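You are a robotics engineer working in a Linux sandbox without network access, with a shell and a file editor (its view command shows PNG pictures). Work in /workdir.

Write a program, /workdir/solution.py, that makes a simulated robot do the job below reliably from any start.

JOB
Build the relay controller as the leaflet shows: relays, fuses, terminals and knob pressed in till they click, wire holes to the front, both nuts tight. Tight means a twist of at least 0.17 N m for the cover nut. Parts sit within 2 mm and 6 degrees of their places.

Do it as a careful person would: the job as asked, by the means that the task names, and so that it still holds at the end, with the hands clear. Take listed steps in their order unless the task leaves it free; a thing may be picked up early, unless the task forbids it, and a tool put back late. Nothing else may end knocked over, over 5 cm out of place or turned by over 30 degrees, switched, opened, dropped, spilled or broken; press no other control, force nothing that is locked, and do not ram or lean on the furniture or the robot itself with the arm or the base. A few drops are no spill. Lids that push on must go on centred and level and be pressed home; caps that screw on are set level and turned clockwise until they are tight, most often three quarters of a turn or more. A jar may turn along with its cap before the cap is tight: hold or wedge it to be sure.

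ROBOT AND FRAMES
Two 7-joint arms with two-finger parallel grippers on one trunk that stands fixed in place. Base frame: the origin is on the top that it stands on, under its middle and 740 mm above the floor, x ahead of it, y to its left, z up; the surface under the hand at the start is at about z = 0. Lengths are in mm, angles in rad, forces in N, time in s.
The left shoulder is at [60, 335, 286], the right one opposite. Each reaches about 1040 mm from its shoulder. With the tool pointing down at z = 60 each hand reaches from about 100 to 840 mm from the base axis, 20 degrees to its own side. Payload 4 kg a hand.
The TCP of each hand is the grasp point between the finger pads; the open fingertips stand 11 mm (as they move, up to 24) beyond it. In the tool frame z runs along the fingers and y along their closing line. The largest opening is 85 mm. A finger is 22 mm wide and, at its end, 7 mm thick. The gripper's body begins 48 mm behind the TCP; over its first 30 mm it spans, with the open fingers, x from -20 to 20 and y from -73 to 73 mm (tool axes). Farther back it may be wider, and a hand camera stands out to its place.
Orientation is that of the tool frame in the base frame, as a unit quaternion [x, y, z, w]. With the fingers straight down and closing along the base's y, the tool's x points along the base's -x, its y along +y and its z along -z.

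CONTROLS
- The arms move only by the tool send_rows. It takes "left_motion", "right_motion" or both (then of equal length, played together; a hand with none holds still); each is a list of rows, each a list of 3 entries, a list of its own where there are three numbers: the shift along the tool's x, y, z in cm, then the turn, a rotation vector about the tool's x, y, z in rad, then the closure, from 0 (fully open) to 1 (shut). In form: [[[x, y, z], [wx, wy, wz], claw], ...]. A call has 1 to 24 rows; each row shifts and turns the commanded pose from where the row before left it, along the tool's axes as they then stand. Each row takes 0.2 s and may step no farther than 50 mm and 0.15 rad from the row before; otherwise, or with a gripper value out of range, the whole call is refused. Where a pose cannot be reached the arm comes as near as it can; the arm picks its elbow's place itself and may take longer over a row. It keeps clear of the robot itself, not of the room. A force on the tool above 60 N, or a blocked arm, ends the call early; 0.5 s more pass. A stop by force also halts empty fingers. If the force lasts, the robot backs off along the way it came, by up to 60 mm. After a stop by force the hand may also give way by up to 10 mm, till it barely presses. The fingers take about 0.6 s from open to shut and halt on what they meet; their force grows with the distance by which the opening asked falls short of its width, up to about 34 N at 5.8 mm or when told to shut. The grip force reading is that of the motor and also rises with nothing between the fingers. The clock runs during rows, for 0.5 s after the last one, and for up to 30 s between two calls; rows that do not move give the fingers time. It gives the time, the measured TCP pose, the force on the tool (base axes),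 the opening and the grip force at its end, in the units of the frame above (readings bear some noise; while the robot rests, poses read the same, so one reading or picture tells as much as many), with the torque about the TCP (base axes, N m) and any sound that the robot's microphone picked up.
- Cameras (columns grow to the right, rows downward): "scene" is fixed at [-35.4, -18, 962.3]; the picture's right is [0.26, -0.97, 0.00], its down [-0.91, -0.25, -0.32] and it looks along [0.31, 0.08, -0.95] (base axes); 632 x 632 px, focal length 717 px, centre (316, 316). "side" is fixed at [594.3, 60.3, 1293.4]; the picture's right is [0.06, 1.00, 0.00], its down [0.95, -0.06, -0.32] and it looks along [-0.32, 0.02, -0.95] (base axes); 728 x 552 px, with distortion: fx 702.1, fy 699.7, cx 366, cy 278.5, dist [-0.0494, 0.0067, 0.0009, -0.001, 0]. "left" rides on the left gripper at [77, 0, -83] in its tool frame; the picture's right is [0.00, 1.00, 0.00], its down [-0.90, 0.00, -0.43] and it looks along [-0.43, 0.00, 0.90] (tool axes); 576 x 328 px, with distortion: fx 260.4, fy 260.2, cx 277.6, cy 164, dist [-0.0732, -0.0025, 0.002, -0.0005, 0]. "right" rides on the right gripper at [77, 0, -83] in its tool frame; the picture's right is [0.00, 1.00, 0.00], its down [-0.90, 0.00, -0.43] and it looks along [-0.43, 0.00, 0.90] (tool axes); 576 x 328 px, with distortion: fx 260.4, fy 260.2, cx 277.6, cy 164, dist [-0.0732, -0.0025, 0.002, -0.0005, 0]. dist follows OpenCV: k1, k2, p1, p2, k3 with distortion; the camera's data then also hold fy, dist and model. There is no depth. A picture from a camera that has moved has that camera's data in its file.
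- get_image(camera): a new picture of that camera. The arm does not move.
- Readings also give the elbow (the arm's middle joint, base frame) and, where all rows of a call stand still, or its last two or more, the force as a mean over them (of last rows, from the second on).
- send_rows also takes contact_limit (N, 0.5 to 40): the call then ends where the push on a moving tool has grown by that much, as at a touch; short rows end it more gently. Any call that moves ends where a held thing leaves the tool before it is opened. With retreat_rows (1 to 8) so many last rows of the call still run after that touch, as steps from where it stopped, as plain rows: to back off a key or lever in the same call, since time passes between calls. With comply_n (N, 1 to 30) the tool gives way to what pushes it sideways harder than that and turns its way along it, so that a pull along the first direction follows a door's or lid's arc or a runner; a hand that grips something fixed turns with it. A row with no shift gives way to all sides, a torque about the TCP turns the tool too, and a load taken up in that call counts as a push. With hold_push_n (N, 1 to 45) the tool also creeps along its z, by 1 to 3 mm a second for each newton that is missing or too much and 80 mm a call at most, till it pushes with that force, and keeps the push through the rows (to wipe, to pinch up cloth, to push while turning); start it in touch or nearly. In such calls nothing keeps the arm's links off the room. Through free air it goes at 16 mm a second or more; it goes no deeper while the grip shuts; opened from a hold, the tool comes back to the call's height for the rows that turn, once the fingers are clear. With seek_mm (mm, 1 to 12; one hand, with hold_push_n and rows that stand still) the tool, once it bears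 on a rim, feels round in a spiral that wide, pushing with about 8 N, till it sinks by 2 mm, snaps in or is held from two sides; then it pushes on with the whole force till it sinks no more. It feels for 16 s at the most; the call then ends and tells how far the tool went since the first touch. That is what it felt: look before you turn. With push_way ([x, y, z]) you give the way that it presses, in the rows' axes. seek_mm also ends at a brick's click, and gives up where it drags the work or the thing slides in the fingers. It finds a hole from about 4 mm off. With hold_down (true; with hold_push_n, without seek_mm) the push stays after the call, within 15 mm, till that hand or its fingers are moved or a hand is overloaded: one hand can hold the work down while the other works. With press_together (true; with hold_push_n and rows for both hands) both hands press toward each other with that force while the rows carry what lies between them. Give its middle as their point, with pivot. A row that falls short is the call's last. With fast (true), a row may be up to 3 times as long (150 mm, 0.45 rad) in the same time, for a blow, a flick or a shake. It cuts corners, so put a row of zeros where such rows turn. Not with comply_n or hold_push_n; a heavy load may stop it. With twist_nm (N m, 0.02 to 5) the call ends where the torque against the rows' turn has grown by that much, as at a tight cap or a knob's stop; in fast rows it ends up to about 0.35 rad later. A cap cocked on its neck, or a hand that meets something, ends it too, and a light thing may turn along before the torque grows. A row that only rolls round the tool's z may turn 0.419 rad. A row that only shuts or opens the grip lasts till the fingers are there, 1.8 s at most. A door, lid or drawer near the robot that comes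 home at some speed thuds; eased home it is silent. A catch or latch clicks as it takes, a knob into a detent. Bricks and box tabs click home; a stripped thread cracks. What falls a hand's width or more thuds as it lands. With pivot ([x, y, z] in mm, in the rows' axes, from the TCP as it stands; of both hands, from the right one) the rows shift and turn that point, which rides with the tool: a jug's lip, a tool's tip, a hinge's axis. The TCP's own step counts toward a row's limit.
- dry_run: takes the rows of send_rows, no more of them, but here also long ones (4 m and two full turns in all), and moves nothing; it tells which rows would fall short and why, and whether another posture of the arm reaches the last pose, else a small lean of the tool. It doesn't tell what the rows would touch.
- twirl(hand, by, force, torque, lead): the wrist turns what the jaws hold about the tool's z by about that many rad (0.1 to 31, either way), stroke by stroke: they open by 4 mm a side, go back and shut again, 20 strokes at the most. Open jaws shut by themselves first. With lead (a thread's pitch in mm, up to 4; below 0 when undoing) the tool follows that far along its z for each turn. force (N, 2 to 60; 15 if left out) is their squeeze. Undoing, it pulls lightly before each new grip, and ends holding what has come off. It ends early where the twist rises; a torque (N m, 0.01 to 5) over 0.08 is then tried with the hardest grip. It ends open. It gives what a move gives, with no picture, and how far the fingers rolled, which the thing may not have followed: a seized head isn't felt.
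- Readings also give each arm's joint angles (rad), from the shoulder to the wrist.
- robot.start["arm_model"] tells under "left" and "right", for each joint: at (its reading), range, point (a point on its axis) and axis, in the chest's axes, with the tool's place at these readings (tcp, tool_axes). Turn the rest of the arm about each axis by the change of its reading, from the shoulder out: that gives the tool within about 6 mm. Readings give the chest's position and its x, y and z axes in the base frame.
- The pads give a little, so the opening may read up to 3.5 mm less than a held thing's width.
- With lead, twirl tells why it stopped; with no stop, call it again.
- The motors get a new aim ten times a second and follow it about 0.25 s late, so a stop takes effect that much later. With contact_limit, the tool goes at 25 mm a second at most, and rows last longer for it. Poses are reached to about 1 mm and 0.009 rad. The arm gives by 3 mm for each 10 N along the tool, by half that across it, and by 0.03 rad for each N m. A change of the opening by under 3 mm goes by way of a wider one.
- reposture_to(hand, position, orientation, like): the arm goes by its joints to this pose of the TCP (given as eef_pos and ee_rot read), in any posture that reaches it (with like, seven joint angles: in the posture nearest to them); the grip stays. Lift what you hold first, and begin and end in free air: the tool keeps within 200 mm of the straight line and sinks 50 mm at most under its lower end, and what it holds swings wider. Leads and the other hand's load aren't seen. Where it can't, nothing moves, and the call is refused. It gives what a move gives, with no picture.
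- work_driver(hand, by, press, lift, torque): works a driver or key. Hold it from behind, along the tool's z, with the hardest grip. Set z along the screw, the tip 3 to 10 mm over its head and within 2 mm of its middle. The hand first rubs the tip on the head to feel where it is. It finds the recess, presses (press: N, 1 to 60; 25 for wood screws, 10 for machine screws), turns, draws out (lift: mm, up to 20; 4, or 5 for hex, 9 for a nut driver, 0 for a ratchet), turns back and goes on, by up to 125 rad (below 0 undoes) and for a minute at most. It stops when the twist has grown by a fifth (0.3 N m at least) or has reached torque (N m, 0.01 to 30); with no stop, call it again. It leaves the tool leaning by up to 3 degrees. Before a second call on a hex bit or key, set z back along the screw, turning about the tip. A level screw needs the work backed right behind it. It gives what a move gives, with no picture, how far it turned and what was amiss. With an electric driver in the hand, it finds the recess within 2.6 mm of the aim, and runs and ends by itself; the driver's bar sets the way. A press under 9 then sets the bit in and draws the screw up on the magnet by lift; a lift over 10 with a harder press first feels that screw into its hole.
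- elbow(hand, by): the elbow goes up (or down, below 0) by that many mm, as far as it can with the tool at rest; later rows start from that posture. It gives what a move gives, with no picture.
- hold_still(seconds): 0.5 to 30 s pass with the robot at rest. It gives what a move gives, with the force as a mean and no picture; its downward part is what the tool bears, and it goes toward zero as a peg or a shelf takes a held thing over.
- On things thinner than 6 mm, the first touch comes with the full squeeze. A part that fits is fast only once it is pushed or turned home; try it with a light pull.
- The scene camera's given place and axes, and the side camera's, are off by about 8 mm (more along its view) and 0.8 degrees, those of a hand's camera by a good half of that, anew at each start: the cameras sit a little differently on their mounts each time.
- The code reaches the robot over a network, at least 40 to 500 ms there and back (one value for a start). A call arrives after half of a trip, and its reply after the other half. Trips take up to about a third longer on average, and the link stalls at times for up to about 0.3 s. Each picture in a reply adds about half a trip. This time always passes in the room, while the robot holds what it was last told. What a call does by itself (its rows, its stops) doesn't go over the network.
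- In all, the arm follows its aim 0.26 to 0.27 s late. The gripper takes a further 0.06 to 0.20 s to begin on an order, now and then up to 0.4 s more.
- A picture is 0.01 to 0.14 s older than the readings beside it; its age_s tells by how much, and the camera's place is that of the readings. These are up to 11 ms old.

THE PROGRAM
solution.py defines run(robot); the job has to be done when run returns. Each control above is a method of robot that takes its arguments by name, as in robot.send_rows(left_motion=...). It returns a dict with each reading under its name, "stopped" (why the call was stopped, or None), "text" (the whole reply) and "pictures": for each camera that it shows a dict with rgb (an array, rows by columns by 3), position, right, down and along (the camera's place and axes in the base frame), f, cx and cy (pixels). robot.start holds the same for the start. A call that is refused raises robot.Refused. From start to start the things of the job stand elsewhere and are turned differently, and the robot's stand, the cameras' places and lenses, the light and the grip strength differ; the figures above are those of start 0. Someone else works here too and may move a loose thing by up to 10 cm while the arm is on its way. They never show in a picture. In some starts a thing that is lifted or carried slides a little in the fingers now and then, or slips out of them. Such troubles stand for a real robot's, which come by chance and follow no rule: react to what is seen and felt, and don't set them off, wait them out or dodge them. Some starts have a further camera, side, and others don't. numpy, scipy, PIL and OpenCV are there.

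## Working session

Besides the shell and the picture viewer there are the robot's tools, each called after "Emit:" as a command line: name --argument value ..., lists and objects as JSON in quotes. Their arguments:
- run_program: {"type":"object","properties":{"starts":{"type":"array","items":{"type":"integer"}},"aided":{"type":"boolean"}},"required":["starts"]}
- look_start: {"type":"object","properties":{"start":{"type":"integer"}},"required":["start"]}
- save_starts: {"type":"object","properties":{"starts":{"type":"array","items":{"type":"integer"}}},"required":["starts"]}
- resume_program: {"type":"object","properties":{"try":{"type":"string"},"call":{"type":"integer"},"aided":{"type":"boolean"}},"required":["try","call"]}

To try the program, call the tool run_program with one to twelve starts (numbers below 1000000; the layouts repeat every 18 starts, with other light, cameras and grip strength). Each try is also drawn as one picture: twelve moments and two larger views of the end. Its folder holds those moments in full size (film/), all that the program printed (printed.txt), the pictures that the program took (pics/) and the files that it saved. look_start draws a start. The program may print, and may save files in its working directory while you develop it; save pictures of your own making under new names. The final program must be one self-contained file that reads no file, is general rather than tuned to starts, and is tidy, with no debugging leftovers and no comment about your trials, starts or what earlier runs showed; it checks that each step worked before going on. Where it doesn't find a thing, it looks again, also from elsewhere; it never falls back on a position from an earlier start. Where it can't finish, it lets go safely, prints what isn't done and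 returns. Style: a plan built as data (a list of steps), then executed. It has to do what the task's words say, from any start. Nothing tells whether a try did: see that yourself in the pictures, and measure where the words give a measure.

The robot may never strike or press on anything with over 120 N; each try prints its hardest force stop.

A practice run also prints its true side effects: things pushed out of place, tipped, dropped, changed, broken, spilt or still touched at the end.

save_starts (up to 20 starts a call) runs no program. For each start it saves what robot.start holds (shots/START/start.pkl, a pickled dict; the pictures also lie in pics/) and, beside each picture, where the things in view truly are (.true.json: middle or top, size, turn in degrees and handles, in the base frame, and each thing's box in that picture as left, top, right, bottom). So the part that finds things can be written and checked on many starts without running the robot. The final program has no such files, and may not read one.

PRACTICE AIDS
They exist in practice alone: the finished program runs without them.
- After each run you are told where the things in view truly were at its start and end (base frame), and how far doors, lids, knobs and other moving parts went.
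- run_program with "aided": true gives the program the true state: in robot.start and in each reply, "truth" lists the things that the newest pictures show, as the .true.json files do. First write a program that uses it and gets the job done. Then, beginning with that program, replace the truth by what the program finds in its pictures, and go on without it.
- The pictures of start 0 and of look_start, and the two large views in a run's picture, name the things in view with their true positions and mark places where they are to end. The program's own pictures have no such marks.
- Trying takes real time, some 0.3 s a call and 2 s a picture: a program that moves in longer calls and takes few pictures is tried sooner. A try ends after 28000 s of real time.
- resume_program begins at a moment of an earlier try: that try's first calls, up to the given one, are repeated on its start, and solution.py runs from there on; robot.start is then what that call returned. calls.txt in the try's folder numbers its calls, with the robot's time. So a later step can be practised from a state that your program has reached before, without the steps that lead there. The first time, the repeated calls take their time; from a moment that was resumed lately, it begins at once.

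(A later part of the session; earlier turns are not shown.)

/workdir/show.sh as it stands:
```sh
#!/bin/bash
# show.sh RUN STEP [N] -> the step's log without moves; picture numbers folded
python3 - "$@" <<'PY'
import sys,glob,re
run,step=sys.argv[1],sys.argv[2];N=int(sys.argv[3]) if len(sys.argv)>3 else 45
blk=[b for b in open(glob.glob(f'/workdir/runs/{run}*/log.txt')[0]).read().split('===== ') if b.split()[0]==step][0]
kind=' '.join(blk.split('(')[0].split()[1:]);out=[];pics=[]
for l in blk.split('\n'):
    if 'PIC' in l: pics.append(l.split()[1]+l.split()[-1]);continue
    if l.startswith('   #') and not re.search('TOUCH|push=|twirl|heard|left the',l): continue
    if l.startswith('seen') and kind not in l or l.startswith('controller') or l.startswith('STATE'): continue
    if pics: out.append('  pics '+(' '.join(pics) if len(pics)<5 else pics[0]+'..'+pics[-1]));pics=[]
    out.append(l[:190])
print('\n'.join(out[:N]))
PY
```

View /workdir/tmp/m.png

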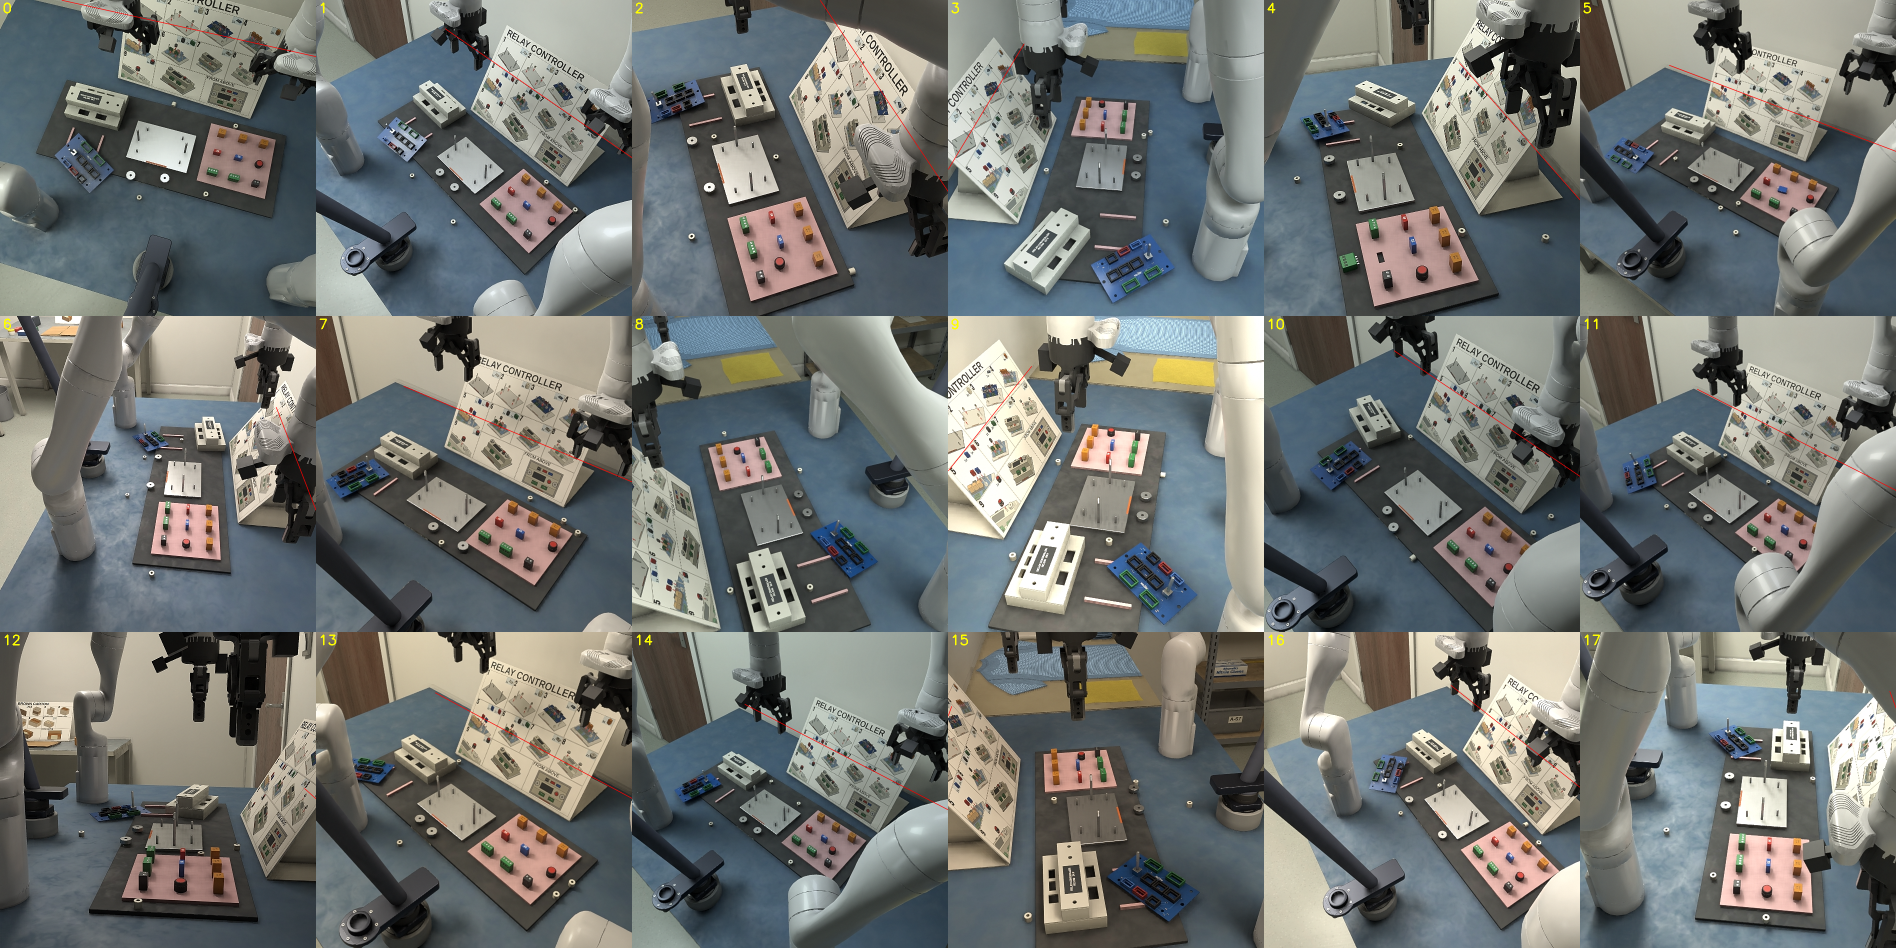

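```bash
cd /workdir; ./show.sh 023_start119 8 34 | cut -c1-200; grep -n "^drag" -A5 runs/023_start119/log.txt | cut -c1-170 | head -24; echo; ./show.sh 023_start109 9 70 | cut -c1-200
```

```text
8 blue fuse (36, -30, 19.4)
carry True left 0.58 (-0.0 -0.0 40.5 | yaw 90.0 tilt 0.0) w9 c0.00 at (348.5 -145.1 54.5 | yaw 90.1 tilt 0.0) to (365.1 40.3 75.7 | yaw 89.5 tilt 0.0)
      truth blue fuse [350.0, -145.0, 24.0] -90.0 0
  pics l78 l79
found blue fuse 0.59 (349.69 -144.39 14.00 | yaw 1.1 tilt 0.0) moved [1.23 0.71 0.  ] 
ways round blue fuse 0.33 z[0. 0. 1.] x[1. 0. 0.] -0.37 z[ 0. -0. -1.] x[1. 0. 0.]
carry True left 0.58 (-0.0 -0.0 40.5 | yaw 90.0 tilt 0.0) w9 c0.00 at (349.7 -144.4 54.5 | yaw 91.1 tilt 0.0) to (365.1 40.3 75.7 | yaw 89.5 tilt 0.0)
  TEST DROP blue fuse at (357.3 -32.5 140.6 | yaw 90.2 tilt 0.5)
TROUBLE blue fuse the blue fuse has slipped out of the fingers
      truth blue fuse [340.0, -30.0, 13.0] -97.0 90
  pics l80..r89
seen blue fuse 0.63 [336.88 -31.96  20.5 ] (336.88 -31.96 8.00 | yaw 76.8 tilt 0.0) 
  pics l90
carry True left 0.84 (-0.0 0.0 34.3 | yaw 0.0 tilt 0.0) w20 c0.43 at (336.9 -32.0 42.3 | yaw 76.8 tilt 0.0) to (365.6 40.4 69.5 | yaw -0.6 tilt 0.0)
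  pics l91 l92
search blue fuse 8 0.32 (326.35 -27.76 12.78 | yaw 12.0 tilt 79.5)
found blue fuse 0.39 (350.29 -29.24 12.50 | yaw 176.8 tilt 90.0) moved [ 0.94  3.42 -8.  ] 
ways round blue fuse -0.06 z[-1.   0.1  0. ] x[-0.  0. -1.] -0.23 z[ 1.  -0.1 -0. ] x[-0.  0. -1.]
  pics l93..l98
ways round blue fuse -0.22 z[-1.   0.1  0. ] x[-0.  0. -1.] -1.38 z[ 1.  -0.1 -0. ] x[-0.  0. -1.]
carry False right None at (337.8 -28.5 12.5 | yaw -90.0 tilt 0.0) to None
drag left (337.8 -28.5 40.8 | yaw 90.0 tilt 0.0) [-4.24 -4.24  0.  ]
   #383 l t675 n9 (339.4 -29.6 40.7 | yaw 90.2 tilt 0.3) F [-0.3 -0.1  0.2] w0.0 cl=2 stopped in row 9 (left hand): TOUCH
   #384 l t676 n3 (336.3 -33.6 40.9 | yaw 90.2 tilt 0.1) F [2.3 1.3 4.7] w0.0 push=3 
TROUBLE blue fuse no grip on the blue fuse was free
  pics l99..r118
seen blue fuse 0.53 [338.29 -27.44  12.5 ] (350.75 -28.39 12.50 | yaw 175.6 tilt 90.0) 
carry False right None at (338.3 -27.4 12.5 | yaw -90.0 tilt 0.0) to None
  pics r119 r120
found blue fuse 0.54 (350.79 -30.17 12.50 | yaw 177.2 tilt 90.0) moved [ 0.02 -2.12 -0.  ] 
ways round blue fuse 0.89 z[-1.  0.  0.] x[-0.  0. -1.] -0.46 z[ 1. -0. -0.] x[-0.  0. -1.]
  pics r121..r125
ways round blue fuse 2.50 z[-1.  0.  0.] x[-0.  0. -1.] -1.98 z[ 1. -0. -0.] x[-0.  0. -1.]
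carry False right None at (338.3 -29.6 12.5 | yaw -90.0 tilt 0.0) to None
581:drag left (337.8 -28.5 40.8 | yaw 90.0 tilt 0.0) [-4.24 -4.24  0.  ]
582-   #381 l t671 n24 (339.4 -28.9 128.9 | yaw 105.0 tilt 1.2) F [ 0.4  0.1 -0.4] w0.0  
583-   #382 l t672 n5 (337.6 -28.3 61.7 | yaw 90.2 tilt 0.2) F [ 0.3 -0.8  0.9] w0.0  
584-   #383 l t675 n9 (339.4 -29.6 40.7 | yaw 90.2 tilt 0.3) F [-0.3 -0.1  0.2] w0.0 cl=2 stopped in row 9 (left hand): TOUCH
585-   #384 l t676 n3 (336.3 -33.6 40.9 | yaw 90.2 tilt 0.1) F [2.3 1.3 4.7] w0.0 push=3 
586-   #385 l t677 n4 (335.4 -33.8 83.8 | yaw 90.2 tilt 0.3) F [-0.4  0.  -0.7] w0.0  
--
660:drag left (338.3 -29.6 40.8 | yaw 90.0 tilt 0.0) [-5.2 -3.   0. ]
661-   #443 r t818 n20 (330.5 -599.9 299.0 | yaw -90.0 tilt 0.1) F [ 0.4 -0.2 -0.8] w84.9  
662-   #444 l t823 n21 (337.9 -27.3 60.8 | yaw 90.0 tilt 0.2) F [0.1 0.  0. ] w0.0  
663-   #445 l t824 n1 (339.2 -28.6 61.3 | yaw 90.0 tilt 0.2) F [-0.1 -1.1  0.8] w0.0  
664-   #446 l t825 n1 (338.1 -29.2 61.1 | yaw 90.0 tilt 0.2) F [1.2 0.  0.8] w0.0  
665-   #447 l t827 n9 (338.5 -30.6 40.8 | yaw 90.0 tilt 0.2) F [-0.4  0.   0.3] w0.0 cl=2 stopped in row 9 (left hand): TOUCH
--
719:drag left (336.2 -32.7 40.5 | yaw 60.0 tilt 0.0) [-4.24 -4.24  0.  ]
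720-   #485 r t925 n20 (329.0 -600.6 298.8 | yaw -89.8 tilt 0.1) F [0.7 0.1 0.3] w84.9  
721-   #486 l t930 n21 (337.4 -33.1 58.6 | yaw 59.9 tilt 0.1) F [ 0.  -0.3  0.1] w0.0  
722-   #487 l t931 n1 (335.9 -33.0 60.4 | yaw 59.9 tilt 0.0) F [ 0.4 -0.3 -0.7] w0.0  
723-   #488 l t934 n9 (336.5 -32.4 40.9 | yaw 59.9 tilt 0.1) F [-0.7 -0.2  0.4] w0.0 cl=2 stopped in row 9 (left hand): TOUCH
724-   #489 l t935 n3 (333.6 -36.3 40.8 | yaw 60.1 tilt 0.2) F [1.1 0.7 2.3] w0.0 push=3 
--
799:drag left (338.3 -29.4 40.8 | yaw 90.0 tilt 0.0) [-14.49  -3.88   0.  ]
800-   #548 r t1072 n20 (330.1 -601.8 299.8 | yaw -89.8 tilt 0.3) F [ 0.1  0.5 -1.4] w84.9  
801-   #549 l t1077 n21 (339.0 -31.3 61.7 | yaw 90.0 tilt 0.0) F [0.7 0.4 0. ] w0.0  

9 red fuse (36, 0, 19.4)
carry True left 0.34 (-0.0 -0.0 40.5 | yaw 90.0 tilt 0.0) w9 c0.00 at (348.9 -84.6 54.5 | yaw 90.2 tilt 0.0) to (366.7 70.1 75.7 | yaw 89.4 tilt 0.0)
      truth red fuse [350.0, -85.0, 24.0] -90.0 0
  pics l71 l72
found red fuse 0.68 (350.01 -84.55 14.00 | yaw 0.9 tilt 0.0) moved [1.13 0.01 0.  ] 
ways round red fuse 0.36 z[0. 0. 1.] x[1. 0. 0.] -0.28 z[ 0. -0. -1.] x[1. 0. 0.]
carry True left 0.34 (-0.0 -0.0 40.5 | yaw 90.0 tilt 0.0) w9 c0.00 at (350.0 -84.6 54.5 | yaw 90.9 tilt 0.0) to (366.7 70.1 75.7 | yaw 89.4 tilt 0.0)
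  pics l73
load red fuse 0.56 swung 0.56 -0.8  slide [-1.84  0.18  2.88] across 0.11 along 3.41 turn [ 0.55 -0.32  0.16]
  TEST DROP red fuse at (365.4 70.3 90.9 | yaw 89.4 tilt 0.4)
TROUBLE red fuse the red fuse has slipped out of the fingers
      truth red fuse [364.0, 70.0, 52.0] -91.0 11
  pics l74..r89
in place red fuse 6 ('0.43', array([-5.49,  0.38,  6.7 ]))
search red fuse 112 0.52 (361.33 69.76 67.26 | yaw 14.0 tilt 171.1)
seen red fuse 0.52 [363.26  69.95  54.91] (361.33 69.76 67.26 | yaw 14.0 tilt 171.1) askew
carry False left 11.93 (0.0 18.4 -11.5 | yaw 90.0 tilt 135.0) w9 c2.44 at (360.5 87.9 79.1 | yaw -96.6 tilt 44.4) to (242.8 486.2 28.4 | yaw 105.0 tilt 45.0)
  pics l90 l91 l92
search red fuse 24 0.56 (365.10 69.46 43.70 | yaw -1.9 tilt 8.7)
found red fuse 0.56 (365.10 69.46 43.70 | yaw -1.9 tilt 8.7) moved [0.13 0.35 1.14] askew
ways round red fuse 1.18 z[-0.1  0.1  1. ] x[ 1.  -0.   0.1] -0.96 z[ 0.1 -0.1 -1. ] x[ 1.  -0.   0.1]
carry True left 0.00 (-0.0 -0.0 40.5 | yaw 90.0 tilt 0.0) w9 c0.00 at (366.2 69.9 84.2 | yaw 89.6 tilt 0.0) to (366.2 69.9 75.7 | yaw 89.6 tilt 0.0)
  pics l93 l94
search red fuse 16 0.52 (365.17 70.29 41.95 | yaw -0.7 tilt 8.3)
found red fuse 0.52 (365.17 70.29 41.95 | yaw -0.7 tilt 8.3) moved [-2.82  0.24 -1.88] askew
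carry True left 0.00 (-0.0 -0.0 40.5 | yaw 90.0 tilt 0.0) w9 c0.00 at (366.2 69.9 82.4 | yaw 89.6 tilt 0.0) to (366.2 69.9 75.7 | yaw 89.6 tilt 0.0)
   #384 l t720 n5 (365.7 68.8 86.4 | yaw 89.3 tilt 0.3) F [-1.7 -0.6  1.1] w19.5 cl=6 stopped in row 5 (left hand): TOUCH
TROUBLE red fuse the fingers missed the red fuse
  pics l95..l120
in place red fuse 6 None
search red fuse 128 0.42 (364.28 69.75 39.33 | yaw -1.2 tilt 10.7)
seen red fuse 0.42 [361.96  69.54  51.61] (364.28 69.75 39.33 | yaw -1.2 tilt 10.7) askew
carry True right 0.56 (-0.0 -0.0 40.5 | yaw 90.0 tilt 0.0) w9 c0.00 at (366.2 69.6 79.8 | yaw -90.5 tilt 0.0) to (366.2 69.6 75.6 | yaw -90.5 tilt 0.0)
  pics r121 r122
found red fuse 0.51 (363.97 74.97 38.00 | yaw 150.8 tilt 0.0) moved [-2.27  5.33 -1.33] 
ways round red fuse 0.05 z[ 0.  0. -1.] x[-0.9  0.5  0. ] -0.62 z[0. 0. 1.] x[-0.9  0.5  0. ]
  pics r123..r128
ways round red fuse -0.07 z[ 0.  0. -1.] x[-0.9  0.5  0. ] -3.97 z[0. 0. 1.] x[-0.9  0.5  0. ]
carry False left 9.10 (-0.0 -18.4 -5.9 | yaw 90.0 tilt 135.0) w9 c1.50 at (372.9 91.2 69.1 | yaw 61.4 tilt 45.0) to (266.4 463.0 28.4 | yaw 180.0 tilt 45.0)
  pics l129 l130 l131
search red fuse 48 0.50 (365.11 70.17 38.99 | yaw -0.3 tilt 11.6)
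found red fuse 0.50 (365.11 70.17 38.99 | yaw -0.3 tilt 11.6) moved [-1.46 -4.76  0.51] askew
ways round red fuse 1.64 z[-0.2  0.   1. ] x[ 1.  -0.   0.2] -0.60 z[ 0.2 -0.  -1. ] x[ 1.  -0.   0.2]
carry True right 0.56 (-0.0 -0.0 40.5 | yaw 90.0 tilt 0.0) w9 c0.00 at (366.2 69.6 79.5 | yaw -90.5 tilt 0.0) to (366.2 69.6 75.6 | yaw -90.5 tilt 0.0)
  pics r132 r133
search red fuse 24 0.65 (364.50 68.69 39.10 | yaw -1.9 tilt 10.9)
found red fuse 0.65 (364.50 68.69 39.10 | yaw -1.9 tilt 10.9) moved [-4.   -0.25 -0.12] askew
carry True right 0.56 (-0.0 -0.0 40.5 | yaw 90.0 tilt 0.0) w9 c0.00 at (366.2 69.6 79.6 | yaw -90.5 tilt 0.0) to (366.2 69.6 75.6 | yaw -90.5 tilt 0.0)
   #475 r t981 n5 (366.3 70.5 86.3 | yaw -90.4 tilt 0.2) F [-0.5  0.8  1.1] w19.4 cl=6 stopped in row 5 (right hand): TOUCH
TROUBLE red fuse the fingers missed the red fuse
      truth red fuse [362.0, 70.0, 49.0] -91.0 17
  pics l134..r149
in place red fuse 6 None
search red fuse 116 0.53 (364.41 70.34 38.82 | yaw -2.1 tilt 14.4)
seen red fuse 0.53 [361.3   70.23  50.93] (364.41 70.34 38.82 | yaw -2.1 tilt 14.4) askew
carry False left None at (361.3 70.2 50.9 | yaw 90.0 tilt 0.0) to None
  pics l150 l151
search red fuse 24 0.53 (364.60 70.48 40.44 | yaw -2.0 tilt 13.5)
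found red fuse 0.53 (364.60 70.48 40.44 | yaw -2.0 tilt 13.5) moved [ 0.45 -0.39  1.67] askew
ways round red fuse 1.16 z[-0.2 -0.1  1. ] x[ 1.  -0.   0.2] -1.29 z[ 0.2  0.1 -1. ] x[ 1.  -0.   0.2]
carry True left 1.07 (-0.0 -0.0 40.5 | yaw 90.0 tilt 0.0) w9 c0.00 at (366.2 69.9 80.9 | yaw -90.4 tilt 0.0) to (366.2 69.9 75.6 | yaw -90.4 tilt 0.0)
  pics l152 l153
search red fuse 24 0.47 (364.79 71.50 40.79 | yaw -2.7 tilt 14.0)
found red fuse 0.47 (364.79 71.50 40.79 | yaw -2.7 tilt 14.0) moved [-4.45  1.63 -0.03] askew
carry True left 1.07 (-0.0 -0.0 40.5 | yaw 90.0 tilt 0.0) w9 c0.00 at (366.2 69.9 81.3 | yaw -90.4 tilt 0.0) to (366.2 69.9 75.6 | yaw -90.4 tilt 0.0)
   #523 l t1112 n5 (365.7 69.8 85.7 | yaw -90.6 tilt 0.2) F [-1.3  0.2  2.2] w19.3 cl=6 stopped in row 5 (left hand): TOUCH
TROUBLE red fuse the fingers missed the red fuse
  pics l154..l179
in place red fuse 6 None
search red fuse 128 0.45 (364.65 70.28 38.14 | yaw -1.2 tilt 15.1)
```

```bash
cd /workdir; for s in 108 109 110 112 114 115 116 119 121 123; do echo "$s $(grep -c 'heard.*snap' runs/023_start$s/log.txt) $(grep '^STATE 16' runs/023_start$s/log.txt) $(sed -n '/===== 16/,$p' runs/023_start$s/log.txt | grep -c snap) $(sed -n '/===== 16/,$p' runs/023_start$s/log.txt | grep 'short of' | tail -1)"; done; grep -h "heard" runs/023*/log.txt | sed 's/.*heard/heard/' | cut -c1-70 | sed 's/[0-9.]\+/N/g' | sort | uniq -c | sort -rn | head
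```

```text
108 9 STATE 16 call 671 real 3762 1   short of the seat by [-0.17  0.15 -1.15] turned [-0.08 -0.08 -0.24]
109 7 STATE 16 call 1315 real 6952 0   short of the seat by [-1.7  0.2 -3.6] turned [-0.49 -0.48  0.32]
110 9 STATE 16 call 694 real 3573 1   short of the seat by [ 0.25 -0.4  -0.98] turned [-0.26  0.02 -0.19]
112 9 STATE 16 call 908 real 4338 1   short of the seat by [-0.43 -0.7  -5.05] turned [-1.54 -0.89 -0.02]
114 9 STATE 16 call 671 real 3715 1   short of the seat by [-1.13 -0.5  -2.45] turned [ 1.3  -1.46  0.17]
115 9 STATE 16 call 865 real 3750 1   short of the seat by [ 0.3  -0.9  -3.47] turned [ 0.08 -0.24 -0.  ]
116 9 STATE 16 call 695 real 3654 1   short of the seat by [-0.35  0.1  -0.64] turned [0.04 0.16 0.1 ]
119 8 STATE 16 call 968 real 4057 1   short of the seat by [-0.37 -0.66 -1.13] turned [ 0.08  0.08 -0.34]
121 8 STATE 16 call 1169 real 4989 1   short of the seat by [ 0.18  0.03 -0.73] turned [-0.02  0.16 -0.34]
123 8 STATE 16 call 631 real 3624 1   short of the seat by [-0.14  0.34 -4.62] turned [-0.13 -0.45 -0.02]
     75 heard: snap
      4 heard: snap / stopped in row N (right hand): TOUCH
      3 heard: thud
      3 heard: snap / stopped in row N (right hand): it sank and bears again, 
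      2 heard: snap / hardest press of base, trunk or arm so far: N N / stop
      1 heard: thud / stopped in row N (right hand): the held thing left the t
      1 heard: thud / stopped in row N (right hand): the held thing left the 
      1 heard: snap / stopped in row N (left hand): it sank and bears again, o
```

```bash
cd /workdir; ./show.sh 023_start109 16 40 | cut -c1-200; ./show.sh 023_start109 14 30 | cut -c1-200;  ./show.sh 023_start112 16 40 | cut -c1-200; ./show.sh 023_start123 16 40 | cut -c1-200; ./show.sh 023_start115 16 40 | cut -c1-200
```

```text
16 knob (0, -38, 60.0)
carry True right 0.89 (-0.0 0.0 26.9 | yaw 0.0 tilt 0.0) w21 c0.10 at (370.5 -221.0 40.9 | yaw -90.0 tilt 0.0) to (328.7 34.8 102.5 | yaw -92.2 tilt 0.0)
  pics r346 r347
found knob 0.67 (370.55 -220.77 14.00 | yaw 0.0 tilt 0.0) moved [0.04 0.23 0.  ] 
carry True right 0.89 (-0.0 0.0 26.9 | yaw 0.0 tilt 0.0) w21 c0.10 at (370.5 -220.8 40.9 | yaw -90.0 tilt 0.0) to (328.7 34.8 102.5 | yaw -92.2 tilt 0.0)
  pics r348
load knob 0.59 swung 0.60 2.9  slide [-1.59  0.09  3.13] across 0.62 along 3.46 turn [0.39 0.77 0.  ]
  TEST DROP knob at (329.9 33.5 119.8 | yaw -92.2 tilt 0.1)
TROUBLE knob the knob has slipped out of the fingers
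   #1335 r t3318 n19 (329.8 24.5 126.9 | yaw -92.3 tilt 0.1) F [-0.1  0.6  0.2] w0.1  stopped in row 3 (right hand): the held thing left the tool
  pics l349..r357
seen knob 0.43 [258.81   2.82  18.4 ] (258.57 10.97 18.40 | yaw -88.3 tilt 90.0) 
  pics l358
  short of the seat by [0. 0. 0.] turned [ 0.  0. -0.]
  short of the seat by [-0.1  0.  -1.8] turned [0.08 0.08 0.  ]
   #1366 l t3379 n8 (328.8 33.3 97.8 | yaw 88.4 tilt 0.2) F [-3.6  3.9 21.4] w20.3 push=22 
  short of the seat by [ 0.   0.2 -4. ] turned [ 0.  0. -0.]
   #1367 l t3387 n8 (327.1 33.3 98.2 | yaw 88.7 tilt 0.8) F [1.6 1.2 0.7] w20.3 push=18 seek_mm=3 the left tool went since the first touch: [-1.6, -0.1, 0.3] / stopped in row 8 (left hand): 
  short of the seat by [-1.7  0.2 -3.6] turned [-0.49 -0.48  0.32]
   #1368 l t3389 n8 (327.4 33.2 97.9 | yaw 88.7 tilt 0.6) F [-5.1  3.3 28.2] w20.3 push=30 
REACHED END

14 nut (0, 68, 58.0)
carry True left 1.20 (-0.0 0.0 27.3 | yaw 0.0 tilt 0.0) w24 c0.10 at (240.7 104.9 35.3 | yaw 135.0 tilt 0.0) to (333.1 140.0 101.0 | yaw 133.1 tilt 0.0)
      truth cover nut [241.0, 104.0, 15.0] -90.0 0
      truth cover nut [241.0, 36.0, 15.0] -90.0 0
  pics l293 l294
found nut 0.74 (240.73 103.57 8.00 | yaw 0.0 tilt 0.0) moved [ 0.01 -1.29 -0.  ] 
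carry True left 1.20 (-0.0 0.0 27.3 | yaw 0.0 tilt 0.0) w24 c0.10 at (240.7 103.6 35.3 | yaw 135.0 tilt 0.0) to (333.1 140.0 101.0 | yaw 133.1 tilt 0.0)
  pics l295
load nut 0.77 swung 0.78 0.1  slide [ 0.02 -0.08  0.1 ] across 0.07 along 0.07 turn [-0.31  0.04 -0.  ]
   #1130 l t2562 n8 (332.3 139.9 107.8 | yaw 132.6 tilt 0.3) F [ 0.6 -0.6  0.2] w24.6 cl=3 stopped in row 7 (left hand): TOUCH
  short of the seat by [-0.2   0.47  6.27] turned [ 0.16 -0.2  -0.08]
   #1131 l t2563 n5 (332.3 139.8 107.8 | yaw 132.6 tilt 0.6) F [-0.4  2.4  3.2] w24.6 push=5 
  short of the seat by [-0.2   0.37  6.27] turned [ 0.52 -0.23 -0.08]
  short of the seat by [-0.2   0.37  6.27] turned [ 0.52 -0.23 -0.08]
   #1132 l t2612 twirl (332.4 140.8 106.9 | yaw -14.4 tilt 0.3) F [ 0.2 -0.5  1.4] M [-0.01 -0.02  0.01] w36.8 by=12 fingers rolled: 12.008 / strokes: 5
  short of the seat by [-0.1   1.37  5.37] turned [   0.02   -0.34 -147.05]
   #1135 l t2670 twirl (331.5 140.6 105.4 | yaw 17.9 tilt 0.9) F [ 0.3 -0.1  0.2] M [0.02 0.01 0.  ] w36.8 by=12 fingers rolled: 12.008 / strokes: 5
  short of the seat by [-1.    1.17  3.87] turned [   0.56    0.94 -114.74]
   #1138 l t2729 twirl (331.9 141.5 104.4 | yaw 50.2 tilt 0.8) F [-0.3  0.7  0.3] M [0.   0.   0.01] w36.3 by=12 fingers rolled: 12.008 / strokes: 6
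  short of the seat by [-0.6   2.07  2.87] turned [ -0.12  -0.9  -82.53]
   #1141 l t2747 twirl (332.6 140.7 106.0 | yaw -19.6 tilt 0.3) F [ 0.2 -0.4  0. ] M [ 0.03  0.02 -0.03] w36.4 by=12 fingers rolled: 1.623 / strokes: 3 / stopped: the twist at the wrist rose
  short of the seat by [0.1  1.27 4.47] turned [   0.02   -0.35 -152.27]
   #1144 l t2751 n10 (332.2 141.6 111.7 | yaw -19.6 tilt 0.3) F [-0.6 -0.6  1.1] w0.4 cl=3 stopped in row 7 (left hand): TOUCH
  top felt at 72.11914281340918

16 knob (0, -38, 60.0)
TROUBLE knob no knob is in sight
  pics l229..r238
seen knob 0.60 [ 351.08 -204.43   22.15] (351.08 -204.43 14.00 | yaw -0.0 tilt 0.0) 
carry True left 0.92 (-0.0 0.0 26.9 | yaw 0.0 tilt 0.0) w21 c0.10 at (351.1 -204.4 40.9 | yaw 90.0 tilt 0.0) to (331.5 32.8 102.6 | yaw 90.4 tilt 0.0)
  pics l239 l240
found knob 0.70 (350.44 -204.96 14.00 | yaw -0.0 tilt 0.0) moved [-0.64 -0.53  0.  ] 
carry True left 0.92 (-0.0 0.0 26.9 | yaw 0.0 tilt 0.0) w21 c0.10 at (350.4 -205.0 40.9 | yaw 90.0 tilt 0.0) to (331.5 32.8 102.6 | yaw 90.4 tilt 0.0)
  pics l241
load knob 0.56 swung 0.56 -2.8  slide [-1.32 -0.05  1.85] across 0.06 along 2.27 turn [-0.14  0.52 -0.  ]
  short of the seat by [-0.13  0.3  18.15] turned [-0.    0.32 -0.02]
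   #948 l t2413 n8 (331.5 30.9 113.3 | yaw 90.2 tilt 0.3) F [-0.4  0.5  1.7] w20.8 cl=4 stopped in row 5 (left hand): TOUCH
  short of the seat by [ 0.27 -1.    9.75] turned [-0.    0.32 -0.02]
   #949 l t2415 n8 (332.3 28.0 110.5 | yaw 90.0 tilt 0.3) F [-2.3  0.3 19.8] w20.8 push=22 
  short of the seat by [ 1.07 -3.9   6.95] turned [-0.24  0.08 -0.18]
   #950 l t2418 n8 (330.5 31.6 101.2 | yaw 90.3 tilt 1.7) F [0.  0.3 1.3] w20.8 push=18 seek_mm=3 the left tool went since the first touch: [-1.5, 3.7, -8.9] / stopped in row 8 (left hand): 
  short of the seat by [-0.73 -0.3  -2.35] turned [-1.46 -0.81  0.14]
   #951 l t2421 n8 (330.8 31.2 98.5 | yaw 90.2 tilt 1.8) F [-5.2  5.1 29.7] w20.8 push=30 heard: snap
  short of the seat by [-0.43 -0.7  -5.05] turned [-1.54 -0.89 -0.02]
REACHED END

16 knob (0, -38, 60.0)
carry True right 1.24 (-4.0 0.0 26.9 | yaw 0.0 tilt 0.0) w21 c0.26 at (335.7 -294.4 40.9 | yaw -90.0 tilt 0.0) to (328.8 -64.1 102.6 | yaw -60.4 tilt 0.0)
  pics r156 r157
found knob 0.69 (336.33 -298.28 14.00 | yaw -0.0 tilt 0.0) moved [0.59 0.08 0.  ] 
carry True right 1.24 (-4.0 0.0 26.9 | yaw 0.0 tilt 0.0) w21 c0.26 at (336.3 -294.3 40.9 | yaw -90.0 tilt 0.0) to (328.8 -64.1 102.6 | yaw -60.4 tilt 0.0)
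  pics r158
load knob 0.49 swung 0.50 2.1  slide [-0.65  0.05  0.67] across -0.09 along 0.93 turn [0.17 0.46 0.  ]
  short of the seat by [ 0.76 -0.06 19.28] turned [ 0.12 -0.47 -0.34]
   #650 r t1655 n8 (328.2 -64.8 112.4 | yaw -60.7 tilt 0.5) F [-0.6 -1.1  0.4] w20.8 cl=4 stopped in row 5 (right hand): TOUCH
  short of the seat by [ 0.16 -0.16  9.88] turned [ 0.12 -0.47 -0.18]
   #651 r t1657 n8 (327.9 -64.3 97.9 | yaw -60.5 tilt 0.5) F [-4.1 -2.6 21. ] w20.8 push=22 heard: snap
  short of the seat by [-0.14  0.34 -4.62] turned [-0.13 -0.45 -0.02]
  short of the seat by [-0.14  0.34 -4.62] turned [-0.13 -0.45 -0.02]
  short of the seat by [-0.14  0.34 -4.62] turned [-0.13 -0.45 -0.02]
REACHED END

16 knob (0, -38, 60.0)
carry True left 0.65 (-0.0 0.0 26.9 | yaw 0.0 tilt 0.0) w21 c0.10 at (369.6 -123.2 40.9 | yaw 90.0 tilt 0.0) to (330.0 132.6 102.7 | yaw 90.0 tilt 0.0)
  pics l206 l207
found knob 0.61 (369.33 -123.47 14.00 | yaw -0.1 tilt 0.0) moved [-0.29 -0.24  0.  ] 
carry True left 0.65 (-0.0 0.0 26.9 | yaw 0.0 tilt 0.0) w21 c0.10 at (369.3 -123.5 40.9 | yaw 89.9 tilt 0.0) to (330.0 132.6 102.7 | yaw 90.0 tilt 0.0)
  TEST DROP knob at (329.8 133.0 135.1 | yaw 90.3 tilt 0.1)
TROUBLE knob the knob has slipped out of the fingers
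  pics l208..l223
in place knob 6 ('0.74', array([-0.52,  0.66,  0.19]))
seen knob 0.74 [330.07 132.71  84.1 ] (330.07 132.71 75.95 | yaw 0.4 tilt 0.0) 
carry True left 0.21 (-0.0 0.0 26.9 | yaw 0.0 tilt 0.0) w21 c0.10 at (330.6 132.1 102.8 | yaw 90.4 tilt 0.0) to (330.6 132.1 102.7 | yaw 90.4 tilt 0.0)
  pics l224 l225
found knob 0.58 (329.73 133.30 74.00 | yaw -0.1 tilt 0.0) moved [-0.86  1.24 -1.95] 
carry True left 0.21 (-0.0 0.0 26.9 | yaw 0.0 tilt 0.0) w21 c0.10 at (330.6 132.1 100.9 | yaw 90.4 tilt 0.0) to (330.6 132.1 102.7 | yaw 90.4 tilt 0.0)
  short of the seat by [ 0.    0.   -1.77] turned [ 0. -0.  0.]
  short of the seat by [ 0.1  -0.2  -1.97] turned [ 0.   -0.16  0.  ]
   #927 l t1971 n8 (330.4 131.3 98.8 | yaw 90.4 tilt 0.1) F [-2.4  1.8 22. ] w20.2 push=22 heard: snap
  short of the seat by [ 0.3  -0.9  -3.47] turned [ 0.08 -0.24 -0.  ]
  short of the seat by [ 0.3  -0.9  -3.47] turned [ 0.08 -0.24 -0.  ]
  short of the seat by [ 0.3  -0.9  -3.47] turned [ 0.08 -0.24 -0.  ]
REACHED END
```

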